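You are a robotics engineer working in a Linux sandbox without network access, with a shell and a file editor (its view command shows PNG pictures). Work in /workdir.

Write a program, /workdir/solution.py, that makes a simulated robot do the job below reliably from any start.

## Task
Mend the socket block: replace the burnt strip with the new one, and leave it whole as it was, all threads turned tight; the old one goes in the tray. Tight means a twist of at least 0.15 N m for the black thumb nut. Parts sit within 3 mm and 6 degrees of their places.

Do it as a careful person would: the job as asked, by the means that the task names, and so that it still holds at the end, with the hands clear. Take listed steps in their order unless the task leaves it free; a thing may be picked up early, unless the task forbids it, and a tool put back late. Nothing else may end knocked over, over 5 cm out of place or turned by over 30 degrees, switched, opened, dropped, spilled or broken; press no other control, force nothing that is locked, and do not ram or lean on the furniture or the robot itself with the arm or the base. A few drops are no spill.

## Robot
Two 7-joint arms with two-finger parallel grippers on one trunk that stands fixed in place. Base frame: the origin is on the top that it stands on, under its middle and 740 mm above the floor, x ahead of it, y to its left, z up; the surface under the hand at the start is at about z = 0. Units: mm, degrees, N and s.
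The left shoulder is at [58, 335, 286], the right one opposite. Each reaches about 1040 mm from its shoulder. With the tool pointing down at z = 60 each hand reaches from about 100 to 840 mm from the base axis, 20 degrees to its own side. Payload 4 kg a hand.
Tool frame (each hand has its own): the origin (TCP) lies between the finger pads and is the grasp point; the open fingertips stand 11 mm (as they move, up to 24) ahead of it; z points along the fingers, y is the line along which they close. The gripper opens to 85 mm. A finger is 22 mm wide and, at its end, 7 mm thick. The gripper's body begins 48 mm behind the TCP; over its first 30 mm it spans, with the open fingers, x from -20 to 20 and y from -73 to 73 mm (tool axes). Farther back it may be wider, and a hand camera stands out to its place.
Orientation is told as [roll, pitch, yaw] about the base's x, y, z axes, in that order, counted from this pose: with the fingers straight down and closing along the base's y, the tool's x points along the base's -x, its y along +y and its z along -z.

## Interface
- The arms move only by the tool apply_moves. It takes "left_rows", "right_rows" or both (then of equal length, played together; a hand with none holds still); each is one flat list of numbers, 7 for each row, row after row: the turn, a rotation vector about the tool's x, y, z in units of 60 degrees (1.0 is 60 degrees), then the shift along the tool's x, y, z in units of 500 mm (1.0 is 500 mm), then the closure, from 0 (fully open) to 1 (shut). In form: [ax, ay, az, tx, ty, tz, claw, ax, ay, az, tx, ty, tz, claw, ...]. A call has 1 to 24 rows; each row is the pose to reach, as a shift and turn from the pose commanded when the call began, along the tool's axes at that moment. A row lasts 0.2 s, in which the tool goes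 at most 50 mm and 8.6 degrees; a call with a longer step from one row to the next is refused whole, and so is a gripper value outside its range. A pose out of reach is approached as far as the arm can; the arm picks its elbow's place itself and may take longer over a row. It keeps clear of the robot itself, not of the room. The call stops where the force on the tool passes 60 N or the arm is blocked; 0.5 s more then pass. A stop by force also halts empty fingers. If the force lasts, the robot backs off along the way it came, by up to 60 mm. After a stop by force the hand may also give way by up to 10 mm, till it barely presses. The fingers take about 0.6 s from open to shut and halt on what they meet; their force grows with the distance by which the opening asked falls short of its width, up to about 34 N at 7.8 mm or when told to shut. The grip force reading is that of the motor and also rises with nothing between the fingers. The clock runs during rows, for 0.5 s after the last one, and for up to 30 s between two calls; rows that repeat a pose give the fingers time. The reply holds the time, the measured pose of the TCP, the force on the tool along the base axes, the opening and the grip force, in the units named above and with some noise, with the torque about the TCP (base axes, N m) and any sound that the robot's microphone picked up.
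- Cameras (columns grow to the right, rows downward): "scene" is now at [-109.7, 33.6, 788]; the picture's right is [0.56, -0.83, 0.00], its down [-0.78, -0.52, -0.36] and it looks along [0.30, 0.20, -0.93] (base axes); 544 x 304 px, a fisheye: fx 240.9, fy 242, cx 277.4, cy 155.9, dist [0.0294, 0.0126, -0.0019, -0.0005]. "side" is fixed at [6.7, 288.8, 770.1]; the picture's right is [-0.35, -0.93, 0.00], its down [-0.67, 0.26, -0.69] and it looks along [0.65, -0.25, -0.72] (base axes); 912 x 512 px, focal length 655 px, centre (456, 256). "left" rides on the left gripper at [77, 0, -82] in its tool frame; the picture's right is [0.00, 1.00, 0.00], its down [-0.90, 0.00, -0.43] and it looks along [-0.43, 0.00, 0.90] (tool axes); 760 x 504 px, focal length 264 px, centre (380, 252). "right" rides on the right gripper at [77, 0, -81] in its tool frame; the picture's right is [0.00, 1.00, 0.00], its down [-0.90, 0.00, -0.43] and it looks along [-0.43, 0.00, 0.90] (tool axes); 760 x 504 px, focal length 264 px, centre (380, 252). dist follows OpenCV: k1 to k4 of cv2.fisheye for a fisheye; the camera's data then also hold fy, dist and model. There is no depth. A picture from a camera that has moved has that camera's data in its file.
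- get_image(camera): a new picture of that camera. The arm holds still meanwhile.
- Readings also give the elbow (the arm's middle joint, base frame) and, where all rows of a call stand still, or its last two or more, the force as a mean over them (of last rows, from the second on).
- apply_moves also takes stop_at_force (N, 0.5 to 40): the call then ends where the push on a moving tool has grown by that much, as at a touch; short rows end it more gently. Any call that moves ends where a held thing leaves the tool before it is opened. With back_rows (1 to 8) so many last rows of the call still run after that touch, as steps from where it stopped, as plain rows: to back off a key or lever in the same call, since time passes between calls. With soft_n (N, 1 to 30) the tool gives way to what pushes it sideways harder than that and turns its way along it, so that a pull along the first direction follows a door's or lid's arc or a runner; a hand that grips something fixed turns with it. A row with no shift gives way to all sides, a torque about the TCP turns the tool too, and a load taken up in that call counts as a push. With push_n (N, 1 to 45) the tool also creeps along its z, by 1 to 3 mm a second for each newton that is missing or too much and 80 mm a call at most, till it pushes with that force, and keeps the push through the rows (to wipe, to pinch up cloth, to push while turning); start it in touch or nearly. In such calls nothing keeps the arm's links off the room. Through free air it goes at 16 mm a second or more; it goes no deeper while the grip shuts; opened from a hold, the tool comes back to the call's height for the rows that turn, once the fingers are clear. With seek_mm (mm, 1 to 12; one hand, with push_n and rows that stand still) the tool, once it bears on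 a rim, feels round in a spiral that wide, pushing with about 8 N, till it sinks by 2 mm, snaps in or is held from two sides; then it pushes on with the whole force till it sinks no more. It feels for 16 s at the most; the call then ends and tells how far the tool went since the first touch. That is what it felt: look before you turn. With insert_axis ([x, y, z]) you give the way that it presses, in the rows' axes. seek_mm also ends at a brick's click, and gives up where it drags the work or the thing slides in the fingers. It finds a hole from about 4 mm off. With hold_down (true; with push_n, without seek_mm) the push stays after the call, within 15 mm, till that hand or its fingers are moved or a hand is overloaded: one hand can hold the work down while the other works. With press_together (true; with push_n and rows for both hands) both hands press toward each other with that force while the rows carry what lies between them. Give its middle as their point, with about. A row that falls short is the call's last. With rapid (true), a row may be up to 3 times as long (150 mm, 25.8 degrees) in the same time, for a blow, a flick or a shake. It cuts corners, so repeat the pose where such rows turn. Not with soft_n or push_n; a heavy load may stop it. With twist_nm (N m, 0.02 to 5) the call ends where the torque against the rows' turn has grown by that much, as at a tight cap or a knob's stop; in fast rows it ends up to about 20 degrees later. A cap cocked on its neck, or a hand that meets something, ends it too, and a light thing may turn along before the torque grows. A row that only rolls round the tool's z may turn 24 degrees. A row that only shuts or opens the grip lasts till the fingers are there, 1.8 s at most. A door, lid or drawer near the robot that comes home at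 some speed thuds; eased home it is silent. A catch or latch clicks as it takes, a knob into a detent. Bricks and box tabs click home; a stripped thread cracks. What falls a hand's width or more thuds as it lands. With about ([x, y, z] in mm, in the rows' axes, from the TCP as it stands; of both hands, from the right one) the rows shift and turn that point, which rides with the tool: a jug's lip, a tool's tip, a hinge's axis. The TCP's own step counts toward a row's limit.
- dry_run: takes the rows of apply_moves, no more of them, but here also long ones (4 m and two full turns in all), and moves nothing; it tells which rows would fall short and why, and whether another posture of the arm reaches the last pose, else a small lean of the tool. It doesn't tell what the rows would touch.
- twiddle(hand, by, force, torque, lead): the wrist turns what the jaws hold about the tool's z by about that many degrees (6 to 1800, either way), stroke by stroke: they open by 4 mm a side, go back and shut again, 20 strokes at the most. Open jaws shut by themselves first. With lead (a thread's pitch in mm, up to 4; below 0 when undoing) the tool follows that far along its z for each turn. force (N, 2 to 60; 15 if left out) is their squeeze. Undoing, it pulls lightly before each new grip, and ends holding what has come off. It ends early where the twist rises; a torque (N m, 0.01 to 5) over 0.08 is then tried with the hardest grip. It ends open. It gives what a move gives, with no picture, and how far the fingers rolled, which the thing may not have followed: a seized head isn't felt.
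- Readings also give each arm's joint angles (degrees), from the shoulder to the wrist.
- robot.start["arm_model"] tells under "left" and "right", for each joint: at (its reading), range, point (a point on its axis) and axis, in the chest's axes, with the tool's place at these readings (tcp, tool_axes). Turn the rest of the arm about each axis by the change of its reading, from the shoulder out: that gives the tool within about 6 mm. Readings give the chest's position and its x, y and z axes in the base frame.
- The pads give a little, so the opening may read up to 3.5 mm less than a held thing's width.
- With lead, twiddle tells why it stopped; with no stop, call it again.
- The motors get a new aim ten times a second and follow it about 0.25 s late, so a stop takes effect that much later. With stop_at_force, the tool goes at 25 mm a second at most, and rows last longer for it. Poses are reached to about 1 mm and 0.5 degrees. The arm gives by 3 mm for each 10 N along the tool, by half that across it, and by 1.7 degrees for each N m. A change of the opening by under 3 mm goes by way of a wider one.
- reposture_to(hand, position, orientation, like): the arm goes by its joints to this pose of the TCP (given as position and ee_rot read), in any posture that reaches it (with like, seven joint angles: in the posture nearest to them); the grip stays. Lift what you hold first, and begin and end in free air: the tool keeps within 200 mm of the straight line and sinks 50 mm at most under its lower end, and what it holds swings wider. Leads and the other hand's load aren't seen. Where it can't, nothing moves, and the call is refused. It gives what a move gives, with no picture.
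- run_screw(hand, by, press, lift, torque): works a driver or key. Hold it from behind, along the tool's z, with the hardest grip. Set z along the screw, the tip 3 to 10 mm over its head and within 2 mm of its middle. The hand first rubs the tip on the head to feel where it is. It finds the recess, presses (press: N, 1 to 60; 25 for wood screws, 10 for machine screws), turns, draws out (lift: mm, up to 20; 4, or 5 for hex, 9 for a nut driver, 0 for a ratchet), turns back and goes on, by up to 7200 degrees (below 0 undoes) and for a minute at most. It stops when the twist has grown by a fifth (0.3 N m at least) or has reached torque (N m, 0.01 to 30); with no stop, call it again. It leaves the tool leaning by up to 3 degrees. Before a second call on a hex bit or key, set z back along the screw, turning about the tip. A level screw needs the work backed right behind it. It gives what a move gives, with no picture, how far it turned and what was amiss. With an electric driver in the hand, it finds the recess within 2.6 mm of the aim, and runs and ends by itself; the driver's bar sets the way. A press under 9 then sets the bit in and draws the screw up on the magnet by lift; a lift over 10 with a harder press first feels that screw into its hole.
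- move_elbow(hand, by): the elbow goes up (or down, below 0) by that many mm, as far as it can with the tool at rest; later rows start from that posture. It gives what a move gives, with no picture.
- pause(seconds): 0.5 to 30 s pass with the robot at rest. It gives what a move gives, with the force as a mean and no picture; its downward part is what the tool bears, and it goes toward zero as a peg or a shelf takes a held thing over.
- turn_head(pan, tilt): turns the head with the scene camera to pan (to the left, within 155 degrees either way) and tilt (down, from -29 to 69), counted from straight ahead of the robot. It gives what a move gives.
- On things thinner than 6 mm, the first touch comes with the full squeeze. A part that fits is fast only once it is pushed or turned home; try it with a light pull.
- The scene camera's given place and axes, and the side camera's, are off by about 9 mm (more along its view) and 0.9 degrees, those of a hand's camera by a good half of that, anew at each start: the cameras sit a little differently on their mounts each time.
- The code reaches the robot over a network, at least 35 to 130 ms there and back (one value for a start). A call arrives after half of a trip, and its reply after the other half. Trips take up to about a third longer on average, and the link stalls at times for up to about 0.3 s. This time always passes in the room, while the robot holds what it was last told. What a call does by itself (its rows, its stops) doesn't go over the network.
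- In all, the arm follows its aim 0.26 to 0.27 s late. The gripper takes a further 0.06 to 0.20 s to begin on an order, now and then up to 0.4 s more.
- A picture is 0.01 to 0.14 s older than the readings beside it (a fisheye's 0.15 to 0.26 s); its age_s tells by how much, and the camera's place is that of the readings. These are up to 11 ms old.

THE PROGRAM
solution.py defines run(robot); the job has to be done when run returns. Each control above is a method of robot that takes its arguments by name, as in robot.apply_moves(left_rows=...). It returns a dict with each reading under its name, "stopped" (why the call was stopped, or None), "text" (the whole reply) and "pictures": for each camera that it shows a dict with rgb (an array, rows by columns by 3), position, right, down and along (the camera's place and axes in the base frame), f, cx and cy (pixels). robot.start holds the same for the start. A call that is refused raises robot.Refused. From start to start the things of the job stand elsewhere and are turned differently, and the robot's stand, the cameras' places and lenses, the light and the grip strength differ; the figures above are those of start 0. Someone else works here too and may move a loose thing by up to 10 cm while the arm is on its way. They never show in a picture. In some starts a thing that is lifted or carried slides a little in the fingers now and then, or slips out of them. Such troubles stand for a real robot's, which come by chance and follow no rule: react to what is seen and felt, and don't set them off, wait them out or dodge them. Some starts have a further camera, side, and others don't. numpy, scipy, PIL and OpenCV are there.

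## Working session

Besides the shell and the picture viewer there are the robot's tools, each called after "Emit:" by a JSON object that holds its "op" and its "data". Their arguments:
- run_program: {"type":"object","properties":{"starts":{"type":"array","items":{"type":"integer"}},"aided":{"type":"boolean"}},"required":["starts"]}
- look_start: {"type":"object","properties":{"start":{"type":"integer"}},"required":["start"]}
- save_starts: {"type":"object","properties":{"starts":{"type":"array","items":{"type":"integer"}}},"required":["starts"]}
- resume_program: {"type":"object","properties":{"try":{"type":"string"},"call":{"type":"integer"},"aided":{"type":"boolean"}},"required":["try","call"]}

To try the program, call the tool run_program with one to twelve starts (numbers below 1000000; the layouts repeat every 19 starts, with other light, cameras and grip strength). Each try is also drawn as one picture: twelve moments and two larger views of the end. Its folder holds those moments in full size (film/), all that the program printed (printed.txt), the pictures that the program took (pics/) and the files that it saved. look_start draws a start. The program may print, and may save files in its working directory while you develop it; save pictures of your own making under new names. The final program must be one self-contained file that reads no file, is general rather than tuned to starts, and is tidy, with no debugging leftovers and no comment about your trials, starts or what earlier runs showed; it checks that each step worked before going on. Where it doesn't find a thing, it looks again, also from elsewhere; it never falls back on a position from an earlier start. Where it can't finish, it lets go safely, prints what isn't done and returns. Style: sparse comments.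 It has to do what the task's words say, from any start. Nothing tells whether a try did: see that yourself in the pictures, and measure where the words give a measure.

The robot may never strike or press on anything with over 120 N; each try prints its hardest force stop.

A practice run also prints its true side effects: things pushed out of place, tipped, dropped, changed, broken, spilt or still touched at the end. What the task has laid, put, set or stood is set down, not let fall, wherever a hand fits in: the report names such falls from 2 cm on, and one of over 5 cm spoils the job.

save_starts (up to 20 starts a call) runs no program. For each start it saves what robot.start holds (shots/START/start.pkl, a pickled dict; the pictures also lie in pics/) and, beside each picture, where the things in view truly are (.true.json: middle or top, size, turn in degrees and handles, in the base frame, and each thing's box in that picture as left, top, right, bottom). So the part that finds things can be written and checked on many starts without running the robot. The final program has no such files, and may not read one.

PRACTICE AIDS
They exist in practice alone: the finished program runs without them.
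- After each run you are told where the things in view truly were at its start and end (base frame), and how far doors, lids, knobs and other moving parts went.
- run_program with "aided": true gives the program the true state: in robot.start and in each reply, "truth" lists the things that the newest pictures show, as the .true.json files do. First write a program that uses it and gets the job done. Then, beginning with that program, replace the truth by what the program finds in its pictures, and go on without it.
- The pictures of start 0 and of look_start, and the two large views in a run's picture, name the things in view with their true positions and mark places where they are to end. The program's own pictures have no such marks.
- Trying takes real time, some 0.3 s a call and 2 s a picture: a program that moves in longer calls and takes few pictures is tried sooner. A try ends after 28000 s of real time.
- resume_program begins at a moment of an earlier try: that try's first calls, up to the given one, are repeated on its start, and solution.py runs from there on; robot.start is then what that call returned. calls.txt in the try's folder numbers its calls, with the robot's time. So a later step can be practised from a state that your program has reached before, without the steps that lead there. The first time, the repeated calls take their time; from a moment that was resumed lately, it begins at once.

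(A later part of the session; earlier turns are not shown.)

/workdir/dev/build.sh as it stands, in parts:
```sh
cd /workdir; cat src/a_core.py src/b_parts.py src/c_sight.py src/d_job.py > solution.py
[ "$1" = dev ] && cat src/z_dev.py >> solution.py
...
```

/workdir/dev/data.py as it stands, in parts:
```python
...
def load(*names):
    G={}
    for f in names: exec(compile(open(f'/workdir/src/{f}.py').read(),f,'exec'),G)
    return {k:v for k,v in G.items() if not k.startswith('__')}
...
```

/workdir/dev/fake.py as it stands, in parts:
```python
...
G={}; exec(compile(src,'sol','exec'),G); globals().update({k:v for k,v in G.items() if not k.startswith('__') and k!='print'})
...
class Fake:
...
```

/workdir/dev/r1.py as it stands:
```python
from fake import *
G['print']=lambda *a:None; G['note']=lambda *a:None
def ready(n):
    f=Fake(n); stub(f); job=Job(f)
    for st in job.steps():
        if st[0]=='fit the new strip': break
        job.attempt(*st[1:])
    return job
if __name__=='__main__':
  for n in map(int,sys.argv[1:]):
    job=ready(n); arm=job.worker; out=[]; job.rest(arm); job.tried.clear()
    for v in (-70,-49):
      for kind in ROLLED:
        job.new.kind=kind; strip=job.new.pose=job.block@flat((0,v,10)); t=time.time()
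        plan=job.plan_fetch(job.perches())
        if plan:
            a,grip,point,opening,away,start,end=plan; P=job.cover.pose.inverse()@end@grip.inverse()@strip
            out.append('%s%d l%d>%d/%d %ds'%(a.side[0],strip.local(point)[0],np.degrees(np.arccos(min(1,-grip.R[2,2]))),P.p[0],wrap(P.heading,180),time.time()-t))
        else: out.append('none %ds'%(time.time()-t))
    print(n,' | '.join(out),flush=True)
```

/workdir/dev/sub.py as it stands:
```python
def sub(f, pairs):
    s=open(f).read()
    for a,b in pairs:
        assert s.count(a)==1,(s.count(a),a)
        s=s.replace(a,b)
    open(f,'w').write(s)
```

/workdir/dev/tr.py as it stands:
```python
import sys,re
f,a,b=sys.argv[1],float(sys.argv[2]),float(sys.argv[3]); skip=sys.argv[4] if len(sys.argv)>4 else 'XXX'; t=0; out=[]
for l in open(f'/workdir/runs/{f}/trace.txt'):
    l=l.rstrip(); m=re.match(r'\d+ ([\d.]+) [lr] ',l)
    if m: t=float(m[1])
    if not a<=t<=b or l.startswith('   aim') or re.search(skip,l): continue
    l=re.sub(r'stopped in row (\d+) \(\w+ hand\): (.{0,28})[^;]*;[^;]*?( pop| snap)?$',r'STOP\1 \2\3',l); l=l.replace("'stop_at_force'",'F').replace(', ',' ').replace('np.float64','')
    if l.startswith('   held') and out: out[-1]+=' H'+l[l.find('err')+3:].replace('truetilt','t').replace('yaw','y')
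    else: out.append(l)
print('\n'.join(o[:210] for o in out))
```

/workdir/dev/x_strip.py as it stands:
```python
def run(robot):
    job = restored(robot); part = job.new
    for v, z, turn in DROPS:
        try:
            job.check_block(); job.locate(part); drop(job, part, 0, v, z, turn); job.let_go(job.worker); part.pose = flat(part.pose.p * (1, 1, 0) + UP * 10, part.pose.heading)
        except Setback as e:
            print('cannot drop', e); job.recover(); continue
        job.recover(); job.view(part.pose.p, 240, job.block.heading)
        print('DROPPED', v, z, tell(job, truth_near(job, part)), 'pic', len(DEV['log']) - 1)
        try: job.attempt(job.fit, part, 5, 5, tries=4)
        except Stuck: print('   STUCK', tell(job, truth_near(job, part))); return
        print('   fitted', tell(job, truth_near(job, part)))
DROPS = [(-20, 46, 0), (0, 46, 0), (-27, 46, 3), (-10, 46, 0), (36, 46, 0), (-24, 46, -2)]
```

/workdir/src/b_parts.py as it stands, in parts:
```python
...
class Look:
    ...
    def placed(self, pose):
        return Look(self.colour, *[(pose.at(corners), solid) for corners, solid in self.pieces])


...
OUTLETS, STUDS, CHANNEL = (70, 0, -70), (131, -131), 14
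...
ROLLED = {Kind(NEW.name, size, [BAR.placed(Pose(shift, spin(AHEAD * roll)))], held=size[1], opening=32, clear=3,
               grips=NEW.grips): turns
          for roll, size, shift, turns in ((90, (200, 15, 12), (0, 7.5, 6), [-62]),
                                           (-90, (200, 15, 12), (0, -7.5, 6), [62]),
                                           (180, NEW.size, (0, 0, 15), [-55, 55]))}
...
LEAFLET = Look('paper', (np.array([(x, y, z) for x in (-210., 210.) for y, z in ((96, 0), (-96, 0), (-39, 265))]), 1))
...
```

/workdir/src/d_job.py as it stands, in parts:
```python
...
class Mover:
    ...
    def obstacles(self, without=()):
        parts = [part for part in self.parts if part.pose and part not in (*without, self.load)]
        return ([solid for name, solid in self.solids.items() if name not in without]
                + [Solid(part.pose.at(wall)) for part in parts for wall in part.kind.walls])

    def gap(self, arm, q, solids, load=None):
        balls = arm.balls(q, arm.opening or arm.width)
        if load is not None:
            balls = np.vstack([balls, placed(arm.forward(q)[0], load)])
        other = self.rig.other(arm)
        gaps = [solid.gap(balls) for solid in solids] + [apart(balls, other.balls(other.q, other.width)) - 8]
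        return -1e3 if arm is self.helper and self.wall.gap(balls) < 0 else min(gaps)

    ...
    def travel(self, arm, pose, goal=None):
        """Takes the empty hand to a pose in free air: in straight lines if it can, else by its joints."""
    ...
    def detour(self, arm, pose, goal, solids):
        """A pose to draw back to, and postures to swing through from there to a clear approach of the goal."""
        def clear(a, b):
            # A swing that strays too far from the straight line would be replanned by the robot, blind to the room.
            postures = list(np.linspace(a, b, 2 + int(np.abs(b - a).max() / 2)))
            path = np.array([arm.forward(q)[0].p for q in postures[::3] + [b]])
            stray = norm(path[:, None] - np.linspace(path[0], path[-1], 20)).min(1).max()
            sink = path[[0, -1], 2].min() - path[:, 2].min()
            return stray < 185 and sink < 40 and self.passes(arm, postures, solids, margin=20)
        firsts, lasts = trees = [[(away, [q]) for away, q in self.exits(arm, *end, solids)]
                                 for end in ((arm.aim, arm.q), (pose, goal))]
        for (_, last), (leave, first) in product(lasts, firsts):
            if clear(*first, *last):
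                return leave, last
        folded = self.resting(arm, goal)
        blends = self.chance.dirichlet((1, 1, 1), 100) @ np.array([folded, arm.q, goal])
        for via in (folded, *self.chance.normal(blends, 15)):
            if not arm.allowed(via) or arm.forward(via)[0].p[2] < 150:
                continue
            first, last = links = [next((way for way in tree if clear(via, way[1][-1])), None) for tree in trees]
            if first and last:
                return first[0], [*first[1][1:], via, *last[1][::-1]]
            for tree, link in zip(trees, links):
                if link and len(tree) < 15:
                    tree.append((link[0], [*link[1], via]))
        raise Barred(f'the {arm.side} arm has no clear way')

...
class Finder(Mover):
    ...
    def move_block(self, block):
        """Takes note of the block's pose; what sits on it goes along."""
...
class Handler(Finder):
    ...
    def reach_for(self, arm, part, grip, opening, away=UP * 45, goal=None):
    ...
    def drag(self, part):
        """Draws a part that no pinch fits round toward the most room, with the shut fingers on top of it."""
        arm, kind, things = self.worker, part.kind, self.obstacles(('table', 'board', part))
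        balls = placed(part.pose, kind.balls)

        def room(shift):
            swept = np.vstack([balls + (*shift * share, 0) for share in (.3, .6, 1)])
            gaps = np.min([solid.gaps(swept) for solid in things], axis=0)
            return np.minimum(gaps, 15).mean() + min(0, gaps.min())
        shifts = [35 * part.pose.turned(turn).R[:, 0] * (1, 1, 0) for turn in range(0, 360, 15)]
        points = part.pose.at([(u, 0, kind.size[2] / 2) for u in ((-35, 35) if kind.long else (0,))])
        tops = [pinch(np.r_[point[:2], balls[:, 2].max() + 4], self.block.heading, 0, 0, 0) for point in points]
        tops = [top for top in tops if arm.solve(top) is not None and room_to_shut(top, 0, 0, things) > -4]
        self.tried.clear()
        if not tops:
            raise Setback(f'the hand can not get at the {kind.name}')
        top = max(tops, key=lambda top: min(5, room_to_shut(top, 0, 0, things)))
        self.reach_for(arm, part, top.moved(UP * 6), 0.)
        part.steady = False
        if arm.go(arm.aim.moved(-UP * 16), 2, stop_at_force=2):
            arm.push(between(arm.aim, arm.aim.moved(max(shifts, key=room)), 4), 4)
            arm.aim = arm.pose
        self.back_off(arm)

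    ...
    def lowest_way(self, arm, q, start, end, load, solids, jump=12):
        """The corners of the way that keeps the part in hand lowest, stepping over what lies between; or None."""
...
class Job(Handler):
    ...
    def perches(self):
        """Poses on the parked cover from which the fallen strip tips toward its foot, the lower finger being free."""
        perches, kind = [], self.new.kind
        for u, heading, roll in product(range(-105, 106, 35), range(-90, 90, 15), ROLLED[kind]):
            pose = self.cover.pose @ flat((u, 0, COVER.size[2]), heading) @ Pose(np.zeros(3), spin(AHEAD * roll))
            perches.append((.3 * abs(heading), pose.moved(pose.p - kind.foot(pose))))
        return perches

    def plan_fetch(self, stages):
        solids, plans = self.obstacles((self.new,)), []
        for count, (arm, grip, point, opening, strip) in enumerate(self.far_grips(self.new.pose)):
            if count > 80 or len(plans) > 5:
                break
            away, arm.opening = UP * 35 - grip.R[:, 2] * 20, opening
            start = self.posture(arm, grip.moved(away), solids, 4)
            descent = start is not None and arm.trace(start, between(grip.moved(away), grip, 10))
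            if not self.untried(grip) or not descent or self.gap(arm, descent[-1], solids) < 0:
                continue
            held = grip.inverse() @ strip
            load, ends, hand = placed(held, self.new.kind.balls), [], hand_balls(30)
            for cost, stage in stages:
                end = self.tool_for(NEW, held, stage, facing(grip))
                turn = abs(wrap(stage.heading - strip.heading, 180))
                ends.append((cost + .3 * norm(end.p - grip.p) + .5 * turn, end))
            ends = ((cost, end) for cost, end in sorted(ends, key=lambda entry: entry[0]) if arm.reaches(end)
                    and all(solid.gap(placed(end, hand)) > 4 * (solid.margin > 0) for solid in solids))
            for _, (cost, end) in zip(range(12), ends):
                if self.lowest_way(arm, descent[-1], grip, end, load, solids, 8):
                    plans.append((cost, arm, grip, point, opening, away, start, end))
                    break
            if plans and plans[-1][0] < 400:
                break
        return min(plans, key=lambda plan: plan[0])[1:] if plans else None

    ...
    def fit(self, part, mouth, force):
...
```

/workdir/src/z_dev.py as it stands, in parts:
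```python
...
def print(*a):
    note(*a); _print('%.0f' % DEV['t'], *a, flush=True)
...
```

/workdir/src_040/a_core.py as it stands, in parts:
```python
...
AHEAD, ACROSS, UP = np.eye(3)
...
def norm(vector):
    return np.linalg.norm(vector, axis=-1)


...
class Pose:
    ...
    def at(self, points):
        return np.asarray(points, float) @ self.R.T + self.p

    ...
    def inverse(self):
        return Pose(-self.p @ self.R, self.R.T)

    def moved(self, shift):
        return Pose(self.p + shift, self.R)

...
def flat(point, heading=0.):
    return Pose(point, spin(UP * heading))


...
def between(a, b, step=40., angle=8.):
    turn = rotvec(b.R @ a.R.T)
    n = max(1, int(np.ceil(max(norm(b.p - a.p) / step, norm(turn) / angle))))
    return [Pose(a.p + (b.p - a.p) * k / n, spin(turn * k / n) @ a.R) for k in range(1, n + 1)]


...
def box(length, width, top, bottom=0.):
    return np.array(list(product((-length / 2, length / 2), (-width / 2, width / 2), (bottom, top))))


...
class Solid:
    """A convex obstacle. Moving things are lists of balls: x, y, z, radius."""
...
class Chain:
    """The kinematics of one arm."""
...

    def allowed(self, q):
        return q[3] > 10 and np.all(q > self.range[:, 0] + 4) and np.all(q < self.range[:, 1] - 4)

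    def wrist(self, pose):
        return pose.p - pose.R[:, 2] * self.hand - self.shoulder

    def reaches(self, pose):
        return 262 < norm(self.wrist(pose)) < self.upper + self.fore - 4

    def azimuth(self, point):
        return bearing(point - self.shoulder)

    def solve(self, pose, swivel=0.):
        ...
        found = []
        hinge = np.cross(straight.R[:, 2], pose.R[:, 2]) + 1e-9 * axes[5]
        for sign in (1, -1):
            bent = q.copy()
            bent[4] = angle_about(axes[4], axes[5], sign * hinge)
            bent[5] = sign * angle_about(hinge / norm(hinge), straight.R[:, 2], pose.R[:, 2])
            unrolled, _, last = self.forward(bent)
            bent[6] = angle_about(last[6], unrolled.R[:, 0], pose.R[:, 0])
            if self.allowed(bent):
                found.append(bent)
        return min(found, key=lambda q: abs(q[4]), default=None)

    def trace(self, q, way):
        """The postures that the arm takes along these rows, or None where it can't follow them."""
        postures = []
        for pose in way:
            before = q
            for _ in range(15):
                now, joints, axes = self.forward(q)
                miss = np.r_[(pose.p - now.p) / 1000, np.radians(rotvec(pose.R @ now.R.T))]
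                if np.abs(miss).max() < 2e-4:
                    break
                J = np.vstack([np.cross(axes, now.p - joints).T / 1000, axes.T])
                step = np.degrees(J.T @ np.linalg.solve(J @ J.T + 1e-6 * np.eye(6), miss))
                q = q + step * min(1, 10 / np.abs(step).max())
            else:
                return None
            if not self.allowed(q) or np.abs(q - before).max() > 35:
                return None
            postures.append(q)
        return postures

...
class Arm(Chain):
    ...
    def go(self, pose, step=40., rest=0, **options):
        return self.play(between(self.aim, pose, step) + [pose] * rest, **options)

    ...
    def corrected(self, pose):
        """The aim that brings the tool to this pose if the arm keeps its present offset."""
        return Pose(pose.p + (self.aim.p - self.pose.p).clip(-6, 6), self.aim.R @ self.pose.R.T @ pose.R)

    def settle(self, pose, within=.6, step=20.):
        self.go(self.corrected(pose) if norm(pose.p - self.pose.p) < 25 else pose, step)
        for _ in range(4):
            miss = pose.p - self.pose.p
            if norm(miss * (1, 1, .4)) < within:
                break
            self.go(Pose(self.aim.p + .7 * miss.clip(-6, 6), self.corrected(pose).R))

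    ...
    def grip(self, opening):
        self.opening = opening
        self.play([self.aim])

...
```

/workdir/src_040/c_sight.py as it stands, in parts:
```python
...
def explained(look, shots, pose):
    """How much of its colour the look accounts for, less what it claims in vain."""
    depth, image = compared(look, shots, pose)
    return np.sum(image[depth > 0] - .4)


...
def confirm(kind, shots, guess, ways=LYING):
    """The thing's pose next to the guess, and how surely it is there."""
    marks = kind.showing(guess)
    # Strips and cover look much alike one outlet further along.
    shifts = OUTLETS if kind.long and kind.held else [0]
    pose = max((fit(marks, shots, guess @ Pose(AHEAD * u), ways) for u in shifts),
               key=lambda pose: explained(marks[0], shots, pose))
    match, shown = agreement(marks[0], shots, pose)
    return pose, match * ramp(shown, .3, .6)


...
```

```bash
cd /workdir && python3 dev/tr.py 042_start100 715 810 "confirm|picture" | cut -c1-170 | head -60; tail -3 runs/042_start100/calls.txt
```

```text
36 715.5 l travel<view<look_at  p[636.1 289.8 161.5] w85.0 g0 f[-0.8 0.0 -0.8] tq[0.02 0.0 0.03]
## 717   located cover [ -1.  219.4   0. ] 0.10 tilt 0.0 err [ 1.4 -0.5 -0.1] yaw 0.1 truetilt 0
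39 719.6 l travel<rest<fetch_strip  p[390.5 287.5 483.5] w85.0 g0 f[0.9 -0.1 0.2] tq[-0.02 -0.01 0.0]
## 720   fetch left [596.5  22.3  36.9] 0.24 lean 0.00 20.00 to [555.2 343.   42.8]
40 724.4 l travel<reach_for<move_strip  p[596.4 24.3 93.6] w19.5 g0 f[-0.2 0.0 0.0] tq[0.01 -0.03 -0.01]
41 726.1 l settle<reach_for<move_strip  p[597.9 22.7 60.0] w19.5 g0 f[0.3 0.1 0.1] tq[0.03 0.0 0.01]
42 726.9 l settle<reach_for<move_strip  p[596.5 22.0 58.8] w19.5 g0 f[0.1 0.2 -0.7] tq[-0.03 0.02 0.02]
45 729.9 l descend<reach_for<move_strip {F: 8} p[597.1 21.6 37.2] w19.5 g0 f[0.6 0.0 0.6] tq[-0.02 -0.03 0.04]
46 731.0 l grip<close_on<move_strip  p[597.2 21.7 37.7] w12.1 g38 f[-0.25 0.18 -0.09] tq[0.0 0.0 0.01]
47 733.0 l comes_free<carry<set_down  p[597.5 22.3 41.9] w12.1 g38 f[-0.1 -0.01 -0.22] tq[-0.02 0.03 0.01] H [ 0.7 -0.4 -0.5] y 0.3 t 180
48 734.4 l carry<set_down<move_strip  p[596.3 22.5 73.6] w12.1 g38 f[-0.9 -0.3 0.0] tq[0.03 0.03 0.06] H [ 0.6 -0.2 -0.7] y 0.3 t 180
49 737.6 l carry<set_down<move_strip  p[599.3 342.1 73.0] w12.1 g37 f[-0.2 0.3 -0.9] tq[0.02 0.02 -0.04] H [ 0.5  0.3 -0.4] y 0.2 t 180
50 738.7 l carry<set_down<move_strip  p[588.3 343.1 72.1] w12.1 g38 f[-0.5 0.4 0.5] tq[0.0 0.01 0.03] H [ 1.2 -0.2  0.2] y 1.3 t 166
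51 739.5 l carry<set_down<move_strip  p[587.8 343.3 79.9] w12.1 g38 f[0.2 0.0 0.0] tq[0.01 0.02 0.01] H [ 1.2 -0.5 -0.1] y 1.4 t 165
52 740.9 l carry<set_down<move_strip  p[569.4 343.4 76.8] w12.1 g38 f[0.2 -0.3 -1.1] tq[0.0 0.01 0.0] H [ 0.5 -0.2 -0.7] y 3.4 t 142
53 741.6 l carry<set_down<move_strip  p[568.1 343.0 67.8] w12.1 g38 f[0.4 -0.6 -0.7] tq[0.0 0.02 0.0] H [ 0.8 -1.1 -0.4] y 4.2 t 140
54 742.6 l carry<set_down<move_strip  p[561.2 342.9 66.1] w12.1 g38 f[-0.6 0.1 -0.7] tq[0.03 0.05 -0.04] H [ 0.4 -0.6 -0.3] y 2.4 t 131
55 743.4 l carry<set_down<move_strip  p[559.8 342.9 56.8] w12.1 g38 f[0.2 0.5 -0.5] tq[0.04 -0.02 -0.02] H [ 0.7 -0.8 -0.6] y 1.5 t 129
56 744.1 l carry<set_down<move_strip  p[557.1 343.4 56.1] w12.1 g38 f[0.4 -0.1 0.7] tq[0.06 -0.02 0.0] H [ 0.6 -1.1 -0.4] y 0.2 t 125
57 746.4 l touch_down<set_down<move_strip {F: 3} p[556.2 342.0 44.8] w12.1 g38 f[0.3 -0.3 0.8] tq[0.02 0.02 -0.01] STOP8 the force on the tool change H [ 0.6 -0.5  0.3] y
## 746   touch 2.04
58 747.5 l grip<let_go<set_down  p[556.5 342.9 44.9] w32.0 g0 f[-0.01 0.22 0.28] tq[-0.01 -0.01 0.0]
59 748.7 l back_off<let_go<set_down  p[569.0 355.0 56.9] w32.0 g0 f[-0.6 -0.2 0.1] tq[0.0 0.03 0.0]
## 749 Setback: the left arm fell short.
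60 749.6 l grip<recover  p[569.0 355.0 56.9] w41.9 g0 f[0.05 0.12 -0.17] tq[0.01 0.03 -0.01]
61 750.4 l back_off<recover  p[569.7 356.9 60.0] w41.9 g0 f[1.3 0.4 0.1] tq[0.04 0.0 0.0]
62 751.6 l grip<view<check_block  p[569.6 356.9 59.7] w85.4 g0 f[0.04 0.21 0.12] tq[-0.03 0.0 0.02]
## 752 Setback: there is no place to look from.
63 765.7 l grip<recover  p[569.6 356.9 59.7] w85.4 g0 f[0.05 0.25 0.18] tq[-0.05 0.02 -0.01]
64 766.5 l back_off<recover  p[571.2 358.5 61.8] w85.4 g0 f[-0.3 1.1 -0.6] tq[0.0 0.01 -0.02]
## 766 Setback: there is no place to look from.
65 782.4 l grip<recover  p[571.2 358.5 61.9] w85.4 g0 f[-0.18 -0.16 0.34] tq[-0.03 -0.03 -0.04]
66 783.2 l back_off<recover  p[572.8 361.1 63.7] w85.4 g0 f[0.4 -0.7 -0.1] tq[-0.02 0.04 0.03]
## 783 Setback: there is no place to look from.
67 803.5 l grip<recover  p[572.8 361.1 63.8] w85.4 g0 f[-0.32 0.12 -0.02] tq[0.03 -0.03 0.02]
68 804.2 l back_off<recover  p[573.3 363.0 65.8] w85.4 g0 f[0.3 -0.1 0.8] tq[-0.01 0.01 0.01]
## 804    STUCK at [-71. 219.  33.] yaw 135 tilt 125
485 783.2 s apply_moves
486 803.5 s apply_moves
487 804.2 s apply_moves
```

```bash
cd /workdir && python3 - <<'EOF'
import sys,pickle
import numpy as np
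sys.path.insert(0,'dev')
from sub import sub
sub('src/a_core.py',[('''    def allowed(self, q):
        return q[3] > 10 and np.all(q > self.range[:, 0] + 4) and np.all(q < self.range[:, 1] - 4)
''','''    def leeway(self, q):
        """How much more than needed the joints keep off their stops, and the elbow off being straight."""
        return min(q[3] - 10, (q - self.range[:, 0]).min() - 4, (self.range[:, 1] - q).min() - 4)
'''),
("if self.allowed(bent):","if self.leeway(bent) > 0:"),
("        postures = []\n        for pose in way:","        postures, least = [], min(0, self.leeway(q) - .5)\n        for pose in way:"),
("if not self.allowed(q) or np.abs","if self.leeway(q) < least or np.abs")])
sub('src/d_job.py',[("if not arm.allowed(via) or","if arm.leeway(via) < 0 or"),
('''            ends = ((cost, end) for cost, end in sorted(ends, key=lambda entry: entry[0]) if arm.reaches(end)
''','''            ends = ((cost, end) for cost, end in sorted(ends, key=lambda entry: entry[0])
                    if arm.reaches(end) and end.R[:, 2] @ (end.p - arm.shoulder) > 50
''')])
EOF
grep -n "allowed" src/*.py dev/fake.py; export OPENBLAS_NUM_THREADS=1; cd dev; (python3 r1.py 0 2 3 6 > /tmp/a1 2>&1 & python3 r1.py 7 11 17 18 9 > /tmp/a2 2>&1; wait); cat /tmp/a1 /tmp/a2 | cut -c1-200; cd ..; bash dev/mk.sh 028_start100 10 dev/x_strip.py
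```

```text
0 l-72 l0>-105/0 0s | l-72 l0>-103/-15 0s | l-72 l0>-105/0 0s | l-72 l0>-105/0 0s | l-72 l0>-103/-15 0s | l-72 l0>-105/0 0s
2 l47 l0>-65/59 0s | l59 l0>108/-45 0s | l47 l0>-64/59 0s | l47 l0>-65/59 0s | l59 l0>108/-45 0s | l47 l0>-64/59 0s
3 l48 l0>39/59 0s | l-72 l0>-103/-15 0s | l48 l0>40/59 0s | l48 l0>39/59 0s | l-72 l0>-103/-15 0s | l48 l0>40/59 0s
6 l48 l20>39/59 0s | r48 l20>-100/-59 3s | l48 l20>40/60 1s | l-72 l0>-104/0 0s | l-72 l0>-103/-15 0s | l-72 l0>-104/0 0s
7 l48 l0>39/59 0s | l-72 l0>-103/-15 0s | l48 l0>40/59 0s | l48 l0>39/59 0s | l-72 l0>-103/-15 0s | l48 l0>40/59 0s
11 l47 l0>-100/59 0s | l47 l0>109/-59 0s | l47 l0>75/-59 0s | l47 l0>-100/59 0s | l47 l0>109/-59 0s | l47 l0>75/-59 0s
17 l47 l0>-65/59 0s | l59 l0>108/-44 0s | l47 l0>-64/60 0s | l47 l0>-65/59 0s | l59 l0>108/-44 0s | l47 l0>-64/60 0s
18 l47 l0>-100/59 0s | l47 l0>109/-59 0s | l47 l0>75/-59 0s | l47 l0>-100/59 0s | l47 l0>109/-59 0s | l47 l0>75/-59 0s
9 l-72 l0>-104/0 1s | l-72 l0>-103/-15 1s | l-72 l0>-104/0 1s | l-72 l0>-104/0 0s | l-72 l0>-103/-15 0s | l-72 l0>-104/0 0s
call 416
2060 solution.py
```

Emit:
{"op": "resume_program", "data": {"try": "028_start100", "call": 416, "aided": true}}

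```text
start 100: the program ran to its end; ended at 849 s after 137 calls; force stops 0; side effects: none; picture: runs/043_start100/film.png
truly, at the start (base frame, mm): new strip middle [828.0, -73.0, 18.0], turned 180.0 degrees; orange block cover middle [655.0, 70.0, 30.0], turned 180.0 degrees; white outlet middle [725.0, 70.0, 43.0], turned 180.0 degrees; white outlet middle [655.0, 70.0, 43.0], turned 180.0 degrees; white outlet middle [585.0, 70.0, 43.0], turned 180.0 degrees; black thumb nut middle [786.0, 70.0, 49.0], turned -180.0 degrees; black thumb nut middle [524.0, 70.0, 49.0], turned -180.0 degrees; tray top [372.0, -68.0, 14.0], turned 0.0 degrees; tray middle [372.0, -68.0, 21.0], turned -180.0 degrees; socket block leaflet middle [573.0, -285.0, 133.0], turned -171.0 degrees; plywood repair board middle [655.0, 10.0, 8.0], turned -180.0 degrees; grey socket block base middle [630.0, 92.0, 32.0], turned 180.0 degrees
truly, at the end (base frame, mm): blue contact strip middle [656.0, 55.0, 26.0], turned -180.0 degrees; new strip middle [645.0, 24.0, 18.0], turned -180.0 degrees; orange block cover middle [655.0, 290.0, 12.0], turned -180.0 degrees; white outlet middle [725.0, 198.0, 9.0], turned -179.0 degrees; white outlet middle [656.0, 199.0, 9.0], turned -180.0 degrees; white outlet middle [585.0, 198.0, 9.0], turned -180.0 degrees; black thumb nut middle [785.0, 190.0, 8.0], turned -126.0 degrees; black thumb nut middle [526.0, 199.0, 8.0], turned -82.0 degrees; burnt strip middle [373.0, -70.0, 22.0], turned -180.0 degrees; tray top [373.0, -68.0, 14.0], turned 0.0 degrees; grey socket block base middle [632.0, 91.0, 32.0], turned 180.0 degrees; plywood repair board middle [656.0, 10.0, 8.0], turned -180.0 degrees; tray middle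 [373.0, -68.0, 21.0], turned -180.0 degrees; socket block leaflet middle [573.0, -285.0, 133.0], turned -171.0 degrees
697 DROPPED -20 46 at [ -2. -55.  18.] yaw 178 tilt 180 pic 3
731 Setback: there is no way to carry the new strip.
768 Setback: there is no way to carry the new strip.
806 Setback: the new strip slipped out of the fingers.
845 Setback: the new strip is no longer where it was.
849    STUCK at [-12. -46.  18.] yaw -180 tilt 180
```

```bash
cd /workdir && python3 dev/tr.py 043_start100 715 850 "confirm|picture|travel|settle" | cut -c1-150 | head -60
```

```text
## 717   located cover [ -1.  219.4   0. ] 0.20 tilt 0.0 err [ 1.4 -0.6 -0.1] yaw 0.1 truetilt 0
## 720   fetch left [595.7  16.8  36.9] -2.07 lean 0.00 20.00 to [605.3 349.3  42.8]
48 730.2 l descend<reach_for<move_strip {F: 8} p[596.3 16.3 36.8] w19.5 g0 f[0.0 1.3 0.0] tq[0.01 0.02 0.0]
49 731.4 l grip<close_on<move_strip  p[596.1 16.4 36.5] w11.8 g38 f[0.06 0.02 -0.06] tq[-0.03 -0.04 -0.01]
## 731 Setback: there is no way to carry the new strip.
50 734.0 l comes_free<carry<set_down  p[596.1 17.2 42.1] w11.8 g38 f[-0.08 0.26 -0.55] tq[-0.03 0.02 0.02] H [0.7 0.4 0. ] y 0.3 t 180
51 734.8 l carry<set_down<park  p[595.7 16.2 44.1] w11.8 g38 f[1.1 0.1 -0.5] tq[-0.03 0.01 -0.02] H [1.3 0.4 0. ] y 0.3 t 180
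52 735.7 l carry<set_down<park  p[598.8 -9.9 46.0] w11.8 g38 f[-0.2 0.2 -0.9] tq[0.01 0.03 -0.01] H [ 0.4 -0.  -0.3] y -0.1 t 180
53 737.8 l touch_down<set_down<park {F: 3} p[598.9 -9.8 36.6] w11.8 g38 f[0.1 0.0 0.2] tq[0.01 0.02 -0.02] STOP8 the force on the tool change H [ 0.5 
## 738   touch 0.10
54 739.0 l grip<let_go<set_down  p[598.4 -9.7 36.4] w32.2 g0 f[0.17 0.16 0.06] tq[-0.02 -0.03 -0.01]
55 740.2 l back_off<let_go<set_down  p[597.8 -9.3 81.6] w32.2 g0 f[0.8 0.0 -0.8] tq[0.03 0.01 0.04]
56 741.1 l grip<recover  p[597.8 -9.6 81.6] w42.1 g0 f[0.12 -0.08 0.43] tq[-0.02 0.01 -0.04]
57 742.3 l back_off<recover  p[597.5 -9.5 128.1] w42.1 g0 f[0.6 0.0 0.1] tq[0.03 -0.04 0.03]
59 744.2 l grip<view<check_block  p[597.5 -9.5 127.6] w85.3 g0 f[0.01 0.08 -0.05] tq[0.02 -0.01 0.0]
## 746   block [657.2  69.9  -0.1] -0.08
## 749   located new strip [  0.6 -79.9  10. ] -0.10 tilt 0.0 err [ 0.7  0.  -0.6] yaw -0.2 truetilt 180
## 752   located cover [ -1.3 219.5   0. ] 0.20 tilt 0.0 err [ 1.2 -0.6 -0.1] yaw 0.1 truetilt 0
## 756   fetch left [597.7  -9.8  36.9] -0.19 lean 0.00 34.00 to [605.1 349.4  42.8]
75 765.7 l descend<reach_for<move_strip {F: 8} p[597.2 -9.1 34.9] w34.5 g0 f[-0.1 0.2 -0.5] tq[0.04 -0.02 -0.01]
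76 766.5 l descend<reach_for<move_strip  p[598.3 -9.7 37.3] w34.5 g0 f[-0.6 -0.2 0.7] tq[0.01 0.0 0.02]
77 767.6 l grip<close_on<move_strip  p[598.4 -9.7 37.5] w11.9 g38 f[0.12 -0.03 0.18] tq[0.0 -0.03 -0.02]
## 768 Setback: there is no way to carry the new strip.
78 769.8 l comes_free<carry<set_down  p[598.1 -10.6 42.5] w11.9 g39 f[0.09 -0.35 -0.35] tq[-0.01 0.04 0.01] H [ 1.4  0.2 -0.6] y -0.2 t 180
79 770.5 l carry<set_down<park  p[598.1 -9.3 45.6] w11.9 g38 f[-0.5 0.8 -0.1] tq[0.02 0.03 -0.01] H [ 1.4  0.5 -0.5] y -0.2 t 180
80 771.3 l carry<set_down<park  p[598.9 -9.9 44.1] w11.9 g38 f[0.7 -1.3 0.3] tq[0.03 0.03 0.01] H [ 1.1 -0.1 -0.1] y -0.2 t 180
81 773.1 l touch_down<set_down<park {F: 3} p[598.1 -9.7 37.4] w11.9 g38 f[0.1 -0.8 0.2] tq[-0.02 0.04 -0.03] STOP6 the force on the tool change H [ 0.
## 773   touch -0.10
82 774.1 l grip<let_go<set_down  p[598.0 -9.6 37.3] w32.2 g0 f[-0.12 0.02 0.0] tq[0.02 -0.02 0.02]
83 775.2 l back_off<let_go<set_down  p[598.4 -10.0 83.0] w32.2 g0 f[0.0 0.2 0.1] tq[-0.01 0.06 -0.03]
84 776.2 l grip<recover  p[598.3 -10.0 82.8] w41.9 g0 f[0.38 0.04 0.05] tq[0.0 0.0 -0.01]
85 777.4 l back_off<recover  p[596.9 -10.1 127.6] w41.9 g0 f[-0.2 0.7 -0.8] tq[-0.04 0.01 0.0]
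87 779.9 l grip<view<check_block  p[596.9 -9.9 127.1] w85.4 g0 f[-0.04 0.09 0.03] tq[0.02 0.03 0.05]
## 782   block [657.1  70.   -0.1] -0.02
## 784   located new strip [  0.2 -79.9  10. ] -0.10 tilt 0.0 err [ 0.2  0.  -0.6] yaw -0.1 truetilt 180
## 788   located cover [ -0.8 219.5   0. ] 0.10 tilt 0.0 err [ 1.4 -0.5 -0.1] yaw 0.1 truetilt 0
## 791   fetch left [573.2  -9.8  36.9] -0.14 lean 0.00 34.00 to [467.4 273.1  42.8]
103 800.0 l descend<reach_for<move_strip {F: 8} p[573.5 -9.7 37.1] w33.7 g0 f[0.4 -0.3 -0.3] tq[-0.01 0.02 0.0]
104 800.9 l grip<close_on<move_strip  p[573.5 -9.8 37.3] w11.8 g37 f[0.06 -0.29 0.03] tq[-0.01 -0.05 -0.03]
105 802.8 l comes_free<carry<set_down  p[572.8 -8.4 41.6] w11.8 g38 f[0.11 -0.07 -0.34] tq[0.01 0.04 0.04] H [ 0.5 -0.3 -0.4] y 0.1 t 180
106 803.6 l carry<set_down<move_strip  p[573.8 -10.0 46.2] w11.8 g38 f[-0.5 -0.5 -0.1] tq[0.02 0.02 0.0] H [0.5 0.1 0.2] y 0.1 t 180
107 804.5 l carry<set_down<move_strip  p[563.9 15.4 45.4] w11.8 g38 f[0.2 -0.1 -0.2] tq[0.02 0.03 -0.03] H [ 0.7  0.4 -0.1] y 0.2 t 175
108 805.7 l carry<set_down<move_strip  p[563.5 19.7 70.6] w0.2 g2 f[-0.3 -0.2 -0.3] tq[0.0 -0.03 0.0] H [ 2.2 -2.2 32.5] y 0.1 t 180
## 806 Setback: the new strip slipped out of the fingers.
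109 806.9 l grip<let_go<recover  p[563.5 19.3 71.4] w31.7 g0 f[0.1 0.03 -0.02] tq[-0.03 -0.01 -0.03]
110 808.1 l back_off<let_go<recover  p[563.7 21.0 116.1] w31.7 g0 f[-0.2 0.0 -0.1] tq[-0.04 -0.01 -0.02]
112 810.0 l grip<view<check_block  p[563.7 21.0 115.9] w85.2 g0 f[-0.11 0.33 -0.1] tq[-0.01 0.01 -0.03]
## 812   block [657.   70.3  -0.1] -0.07
## 819   study new strip True [-10.7 -46.2  10. ] 0.60 tilt 0.0 err [ 1.2  0.1 -0.6] yaw 0.5 truetilt 180
## 819   located new strip [-10.7 -46.2  10. ] 0.60 tilt 0.0 err [ 1.2  0.1 -0.6] yaw 0.5 truetilt 180
## 826   located cover [ -0.9 219.3   0. ] 0.20 tilt 0.0 err [ 1.4 -0.4 -0.1] yaw 0.1 truetilt 0
## 845 Setback: the new strip is no longer where it was.
132 846.8 l grip<recover  p[611.7 24.1 72.9] w10.0 g0 f[-0.02 0.23 -0.15] tq[0.0 0.03 0.02]
133 848.0 l back_off<recover  p[611.7 23.2 118.9] w10.0 g0 f[0.1 -0.6 -0.4] tq[-0.02 -0.01 0.02]
## 849    STUCK at [-12. -46.  18.] yaw -180 tilt 180
```

```bash
cd /workdir && python3 dev/tr.py 043_start100 826 846 | cut -c1-170 | head -20; python3 -c "
from PIL import Image
import glob
f=sorted(glob.glob('runs/043_start100/pics/*left.png'))
im=Image.open(f[-1]); print(f[-1]); im.save('pics/m.png')"
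cat > dev/r3.py <<'EOF'
from fake import *
import pickle
L=pickle.load(open('/workdir/runs/043_start100/log.pkl','rb')); S=pickle.load(open('/workdir/runs/028_start100/states.pkl','rb'))[10]
G['print']=lambda *a:None; G['note']=lambda *a:None
f=Fake(5); f.start.update(S['start']); f.C={k:Chain(f.start,k) for k in f.C}; job=Job(f); P=lambda p:p and Pose(p[0],np.array(p[1]))
job.block=P(S['block']); job.wall=Solid(box(1,1,1)+9999); job.move_block(job.block); job.solids['leaflet']=Solid(P(S['leaflet']).at(LEAFLET.corners),8)
for part,(pose,spot,st) in zip(job.parts,S['parts']): part.pose=P(pose)
e=[e for e in L if e['tag'].startswith('reach_for move_strip')][1]
for a in job.rig.arms: p,R,a.q,a.width=e['arms'][a.side]; a.pose=a.aim=Pose(p,R)
arm=job.worker; kind=job.new.kind=list(ROLLED)[2]; job.new.pose=job.block@flat((.6,-79.9,10),-.1)
plan=job.plan_fetch(job.perches()); _,grip,point,opening,away,start,end=plan; print('planned start',start,'actual',arm.q,end.p)
solids=job.obstacles((job.new,)); held=grip.inverse()@job.new.pose
for name,q0 in (('plan',arm.trace(start,between(grip.moved(away),grip,10))[-1]),('real',arm.trace(arm.q,between(arm.pose,grip,10))[-1])):
  for w in (34,0):
    arm.opening,arm.width=w,12; tr=arm.trace
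    def trace(q,way):
        r=tr(q,way); print('   ',r and (np.abs(np.diff(r,axis=0)).max().round(1),round(min(map(arm.leeway,r)),1),round(min(job.gap(arm,x,solids) for x in r[4:-3]),1),r[-1])); return r
    arm.trace=trace; print(name,w,bool(job.lowest_way(arm,q0,grip,end,placed(held,kind.balls),solids,12))); arm.trace=tr
EOF
export OPENBLAS_NUM_THREADS=1; cd dev; python3 r3.py | cut -c1-150 | head -40
```

```text
125 826.6 l travel<rest<fetch_strip  p[636.8 288.8 160.4] w85.2 g0 f[-0.14 -0.05 0.2] tq[-0.02 0.01 -0.02]
126 830.5 l swing<travel<rest  p[388.9 287.4 482.8] w85.2 g0 f[-0.7 -0.2 -0.5] tq[-0.03 0.0 0.0]
127 831.3 l travel<rest<fetch_strip  p[389.1 287.5 482.5] w85.2 g0 f[-0.11 -0.03 0.23] tq[0.01 0.0 0.01]
128 842.8 l travel<reach_for<drag  p[610.9 23.1 101.4] w0.0 g28 f[0.5 -0.7 0.8] tq[0.0 0.0 -0.01]
129 843.8 l settle<reach_for<drag  p[611.7 24.1 74.0] w0.0 g27 f[0.4 0.0 -0.2] tq[0.02 0.01 0.02]
131 picture 22 ['reach_for' 'drag' 'fetch_strip' 'fit']
   confirm new strip ['confirmed' 'reach_for' 'drag'] ways[0 1 5] moved [62.7  0.4  0. ] sure 1.00
## 845 Setback: the new strip is no longer where it was.
runs/043_start100/pics/600_left.png
planned start [ 32.2  55.5   0.   57.6  -0.   67.  -32.1] actual [ 20.4  61.2 -29.2  58.6  27.9  66.3 -47.3] [605.4 349.6  42.8]
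    (np.float64(7.4), np.float64(4.4), np.float64(6.6), array([ 41.9,  82.3,  68.3, 136.2,  23.9, -82. ,  19.5]))
plan 34 True
    (np.float64(7.5), np.float64(4.3), np.float64(5.5), array([ 42.1,  82.7,  68.8, 136.2,  24. , -82.2,  18.9]))
plan 0 True
    None
    None
    None
    None
    None
    None
    None
    None
    None
real 34 False
    None
    None
    None
    None
    None
    None
    None
    None
    None
real 0 False
```

View /workdir/pics/m.png

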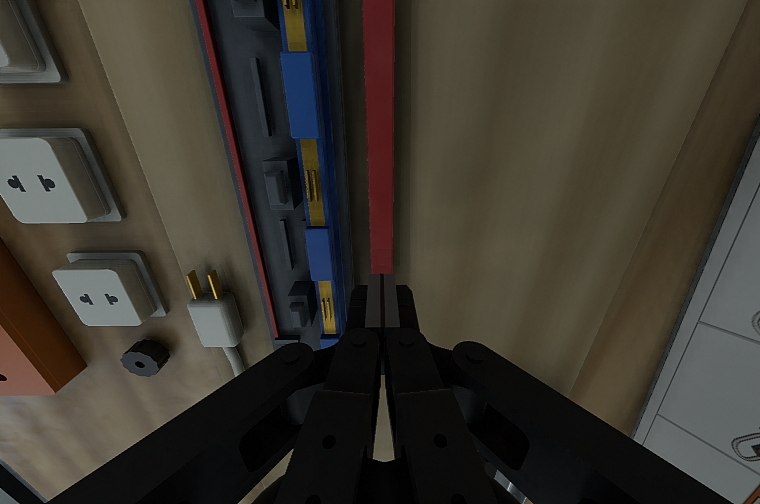

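```bash
cd /workdir && python3 - <<'EOF'
import sys
sys.path.insert(0,'dev')
from sub import sub
sub('src/a_core.py',[('''    def azimuth(self, point):
''','''    def at_ease(self, pose):
        """Whether the arm reaches the pose without folding up tight or pointing the hand back at itself."""
        return self.reaches(pose) and norm(self.wrist(pose)) > 350 and pose.R[:, 2] @ (pose.p - self.shoulder) > 50

    def azimuth(self, point):
''')])
sub('src/d_job.py',[('''            ends = ((cost, end) for cost, end in sorted(ends, key=lambda entry: entry[0])
                    if arm.reaches(end) and end.R[:, 2] @ (end.p - arm.shoulder) > 50
''','''            ends = ((cost, end) for cost, end in sorted(ends, key=lambda entry: entry[0]) if arm.at_ease(end)
''')])
sub('src/c_sight.py',[('''    shifts = OUTLETS if kind.long and kind.held else [0]
    pose = max((fit(marks, shots, guess @ Pose(AHEAD * u), ways) for u in shifts),
               key=lambda pose: explained(marks[0], shots, pose))
''','''    fits = {u: fit(marks, shots, guess @ Pose(AHEAD * u), ways) for u in (OUTLETS if kind.long and kind.held else [0])}
    pose = fits[max(fits, key=lambda u: explained(marks[0], shots, fits[u]) * (.97 if u else 1))]
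''')])
EOF
export OPENBLAS_NUM_THREADS=1; cd dev; (python3 r1.py 0 2 3 6 > /tmp/a1 2>&1 & python3 r1.py 7 11 17 18 9 > /tmp/a2 2>&1; wait); cat /tmp/a1 /tmp/a2 | cut -c1-200; cd ..; sed -i 's/tries=4/tries=6/' dev/x_strip.py; bash dev/mk.sh 028_start100 10 dev/x_strip.py
```

```text
0 l-72 l0>-105/0 0s | l-72 l0>-103/-15 0s | l-72 l0>-105/0 0s | l-72 l0>-105/0 0s | l-72 l0>-103/-15 0s | l-72 l0>-105/0 0s
2 l47 l0>4/59 0s | l59 l0>108/-45 0s | l47 l0>5/59 0s | l47 l0>4/59 0s | l59 l0>108/-45 0s | l47 l0>5/59 0s
3 l48 l0>74/59 0s | l-72 l0>-103/-15 0s | l48 l0>40/59 0s | l48 l0>74/59 0s | l-72 l0>-103/-15 0s | l48 l0>40/59 0s
6 l48 l20>39/59 0s | r48 l20>-100/-59 2s | l48 l20>40/60 0s | l-72 l0>-104/0 0s | l-72 l0>-103/-15 0s | l-72 l0>-104/0 0s
7 l48 l0>39/59 0s | l-72 l0>-103/-15 0s | l48 l0>40/59 0s | l48 l0>39/59 0s | l-72 l0>-103/-15 0s | l48 l0>40/59 0s
11 l47 l0>4/59 0s | l47 l0>109/-59 0s | l47 l0>75/-59 1s | l47 l0>4/59 0s | l47 l0>109/-59 0s | l47 l0>75/-59 0s
17 l47 l0>4/59 0s | l59 l0>108/-44 0s | l47 l0>5/60 0s | l47 l0>4/59 0s | l59 l0>108/-44 0s | l47 l0>5/60 0s
18 l47 l0>4/59 0s | l47 l0>109/-59 0s | l47 l0>75/-59 0s | l47 l0>4/59 0s | l47 l0>109/-59 0s | l47 l0>75/-59 0s
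9 l-72 l0>-104/0 0s | l-72 l0>-103/-15 0s | l-72 l0>-104/0 0s | l-72 l0>-104/0 0s | l-72 l0>-103/-15 0s | l-72 l0>-104/0 0s
call 416
2062 solution.py
```

Emit:
{"op": "resume_program", "data": {"try": "028_start100", "call": 416, "aided": true}}

```text
start 100: the program ran to its end; ended at 1413 s after 555 calls; force stops 0; side effects: none; picture: runs/044_start100/film.png
truly, at the start (base frame, mm): new strip middle [828.0, -73.0, 18.0], turned 180.0 degrees; orange block cover middle [655.0, 70.0, 30.0], turned 180.0 degrees; white outlet middle [725.0, 70.0, 43.0], turned 180.0 degrees; white outlet middle [655.0, 70.0, 43.0], turned 180.0 degrees; white outlet middle [585.0, 70.0, 43.0], turned 180.0 degrees; black thumb nut middle [786.0, 70.0, 49.0], turned -180.0 degrees; black thumb nut middle [524.0, 70.0, 49.0], turned -180.0 degrees; tray top [372.0, -68.0, 14.0], turned 0.0 degrees; tray middle [372.0, -68.0, 21.0], turned -180.0 degrees; socket block leaflet middle [573.0, -285.0, 133.0], turned -171.0 degrees; plywood repair board middle [655.0, 10.0, 8.0], turned -180.0 degrees; grey socket block base middle [630.0, 92.0, 32.0], turned 180.0 degrees
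truly, at the end (base frame, mm): blue contact strip middle [655.0, 55.0, 26.0], turned -180.0 degrees; new strip middle [655.0, 107.0, 18.0], turned -180.0 degrees; orange block cover middle [655.0, 290.0, 12.0], turned -180.0 degrees; white outlet middle [725.0, 198.0, 9.0], turned -179.0 degrees; white outlet middle [656.0, 199.0, 9.0], turned -180.0 degrees; white outlet middle [585.0, 198.0, 9.0], turned -180.0 degrees; black thumb nut middle [785.0, 190.0, 8.0], turned -126.0 degrees; black thumb nut middle [526.0, 199.0, 8.0], turned -82.0 degrees; burnt strip middle [373.0, -70.0, 22.0], turned -180.0 degrees; tray top [373.0, -68.0, 14.0], turned 0.0 degrees; grey socket block base middle [631.0, 92.0, 32.0], turned -180.0 degrees; plywood repair board middle [656.0, 10.0, 8.0], turned -180.0 degrees; tray middle [373.0, -68.0, 21.0], turned -180.0 degrees; socket block leaflet middle [573.0, -285.0, 133.0], turned -171.0 degrees
701 DROPPED -20 46 at [ -1. -46.  18.] yaw -180 tilt 180 pic 3
904    fitted at [-0. 14. 26.] yaw -180 tilt 0
931 DROPPED 0 46 at [-1.  0. 48.] yaw -180 tilt 0 pic 27
967    fitted at [-0. 14. 26.] yaw -180 tilt 0
996 DROPPED -27 46 at [  3. -56.  18.] yaw -177 tilt 180 pic 38
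1139    fitted at [-0. 14. 26.] yaw -180 tilt 0
1166 DROPPED -10 46 at [ -0. -11.  41.] yaw 180 tilt 3 pic 58
1204    fitted at [-0. 15. 26.] yaw 180 tilt 0
1232 DROPPED 36 46 at [-1. 37. 18.] yaw 180 tilt 0 pic 69
1258 Setback: the new strip is no longer where it was.
1289 Setback: the new strip is no longer where it was.
1320 Setback: the new strip is no longer where it was.
1350 Setback: the new strip is no longer where it was.
1379 Setback: the new strip is no longer where it was.
1410 Setback: the new strip is no longer where it was.
1413    STUCK at [-1. 37. 18.] yaw 180 tilt 0
```

```bash
cd /workdir && python3 dev/tr.py 044_start100 1232 1260 | cut -c1-170 | grep -v "^[0-9]* [0-9.]* l travel" | head -24; python3 -c "
from PIL import Image
import glob
f=sorted(glob.glob('runs/044_start100/pics/*left.png'), key=lambda s:int(s.split('/')[-1].split('_')[0]))
im=Image.open(f[-1]); print(f[-1]); im.save('pics/m.png')"
```

```text
442 picture 70 ['view' 'check_block' 'fit']
   confirm base of the block ['find' 'check_block' 'fit'] ways[0 1 5] moved [ 0.2 -0.1  0. ] sure 0.94
## 1235   block [656.4  69.8  -0.1] 0.09
445 picture 71 ['view' 'look_at' 'study' 'locate']
   confirm new strip ['find' '<genexpr>' 'study'] ways[0 1 2 4 5] moved [-1.3 -0.1 -0.2] sure 0.96
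448 picture 72 ['view' 'look_at' 'study' 'locate']
   confirm new strip ['measure' 'study' 'locate'] ways[0 1 2 4 5] moved [0.2 0.1 0.8] sure 0.93
   confirm new strip ['measure' 'study' 'locate'] ways[0 1 2 4 5] moved [ 1.7 -0.9 -2.8] sure 0.64
   confirm new strip ['measure' 'study' 'locate'] ways[0 1 2 4 5] moved [ 0.8  0.6 -2.2] sure 0.67
   confirm new strip ['measure' 'study' 'locate'] ways[0 1 2 4 5] moved [ 0.3  0.  -1.2] sure 0.70
   confirm new strip ['resting' 'measure' 'study'] ways[0 1 5] moved [-0.   0.1  0. ] sure 0.93
## 1240   study new strip True [-1.  37.3 10. ] 0.30 tilt 0.0 err [ 0.3  0.1 -0.6] yaw 0.4 truetilt 0
## 1240   located new strip [-1.  37.3 10. ] 0.30 tilt 0.0 err [ 0.3  0.1 -0.6] yaw 0.4 truetilt 0
451 1255.8 l settle<reach_for<drag  p[690.9 106.4 73.4] w0.2 g31 f[0.5 0.2 -1.2] tq[0.01 0.01 0.02]
452 1256.6 l settle<reach_for<drag  p[690.8 106.8 73.3] w0.2 g30 f[-0.4 0.4 0.1] tq[0.01 0.01 0.04]
454 picture 73 ['reach_for' 'drag' 'fetch_strip' 'fit']
   confirm new strip ['confirmed' 'reach_for' 'drag'] ways[0 1 5] moved [-0.6 -0.1  0. ] sure 0.16
## 1258 Setback: the new strip is no longer where it was.
455 1259.5 l grip<recover  p[690.8 106.8 73.3] w10.1 g0 f[-0.17 -0.12 0.07] tq[-0.01 -0.03 0.03]
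runs/044_start100/pics/1028_left.png
```

View /workdir/pics/m.png

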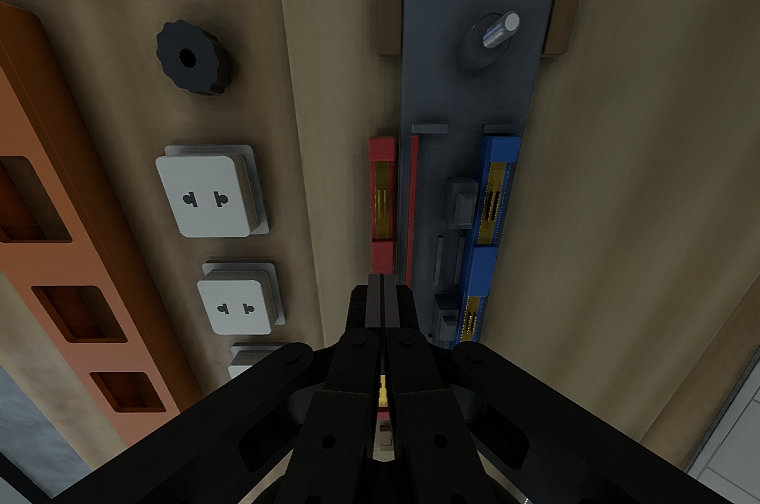

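```bash
cd /workdir && python3 - <<'EOF'
import sys
sys.path.insert(0,'dev')
from sub import sub
sub('src/d_job.py',[('''        self.reach_for(arm, part, top.moved(UP * 6), 0.)
        part.steady = False
        if arm.go(arm.aim.moved(-UP * 16), 2, stop_at_force=2):
''','''        arm.opening, part.steady = 0., False
        self.travel(arm, top.moved(UP * 45))
        arm.settle(top.moved(UP * 16), 1.)
        if arm.go(arm.corrected(top.moved(-UP * 8)), 2, stop_at_force=2) and arm.pose.p[2] < top.p[2] + 6:
''')])
EOF
sed -i 's/^DROPS = .*/DROPS = [(36, 46, 0), (-24, 46, -2), (30, 46, 4), (-30, 46, -6)]/' dev/x_strip.py; bash dev/mk.sh 028_start100 10 dev/x_strip.py
```

```text
call 416
2063 solution.py
```

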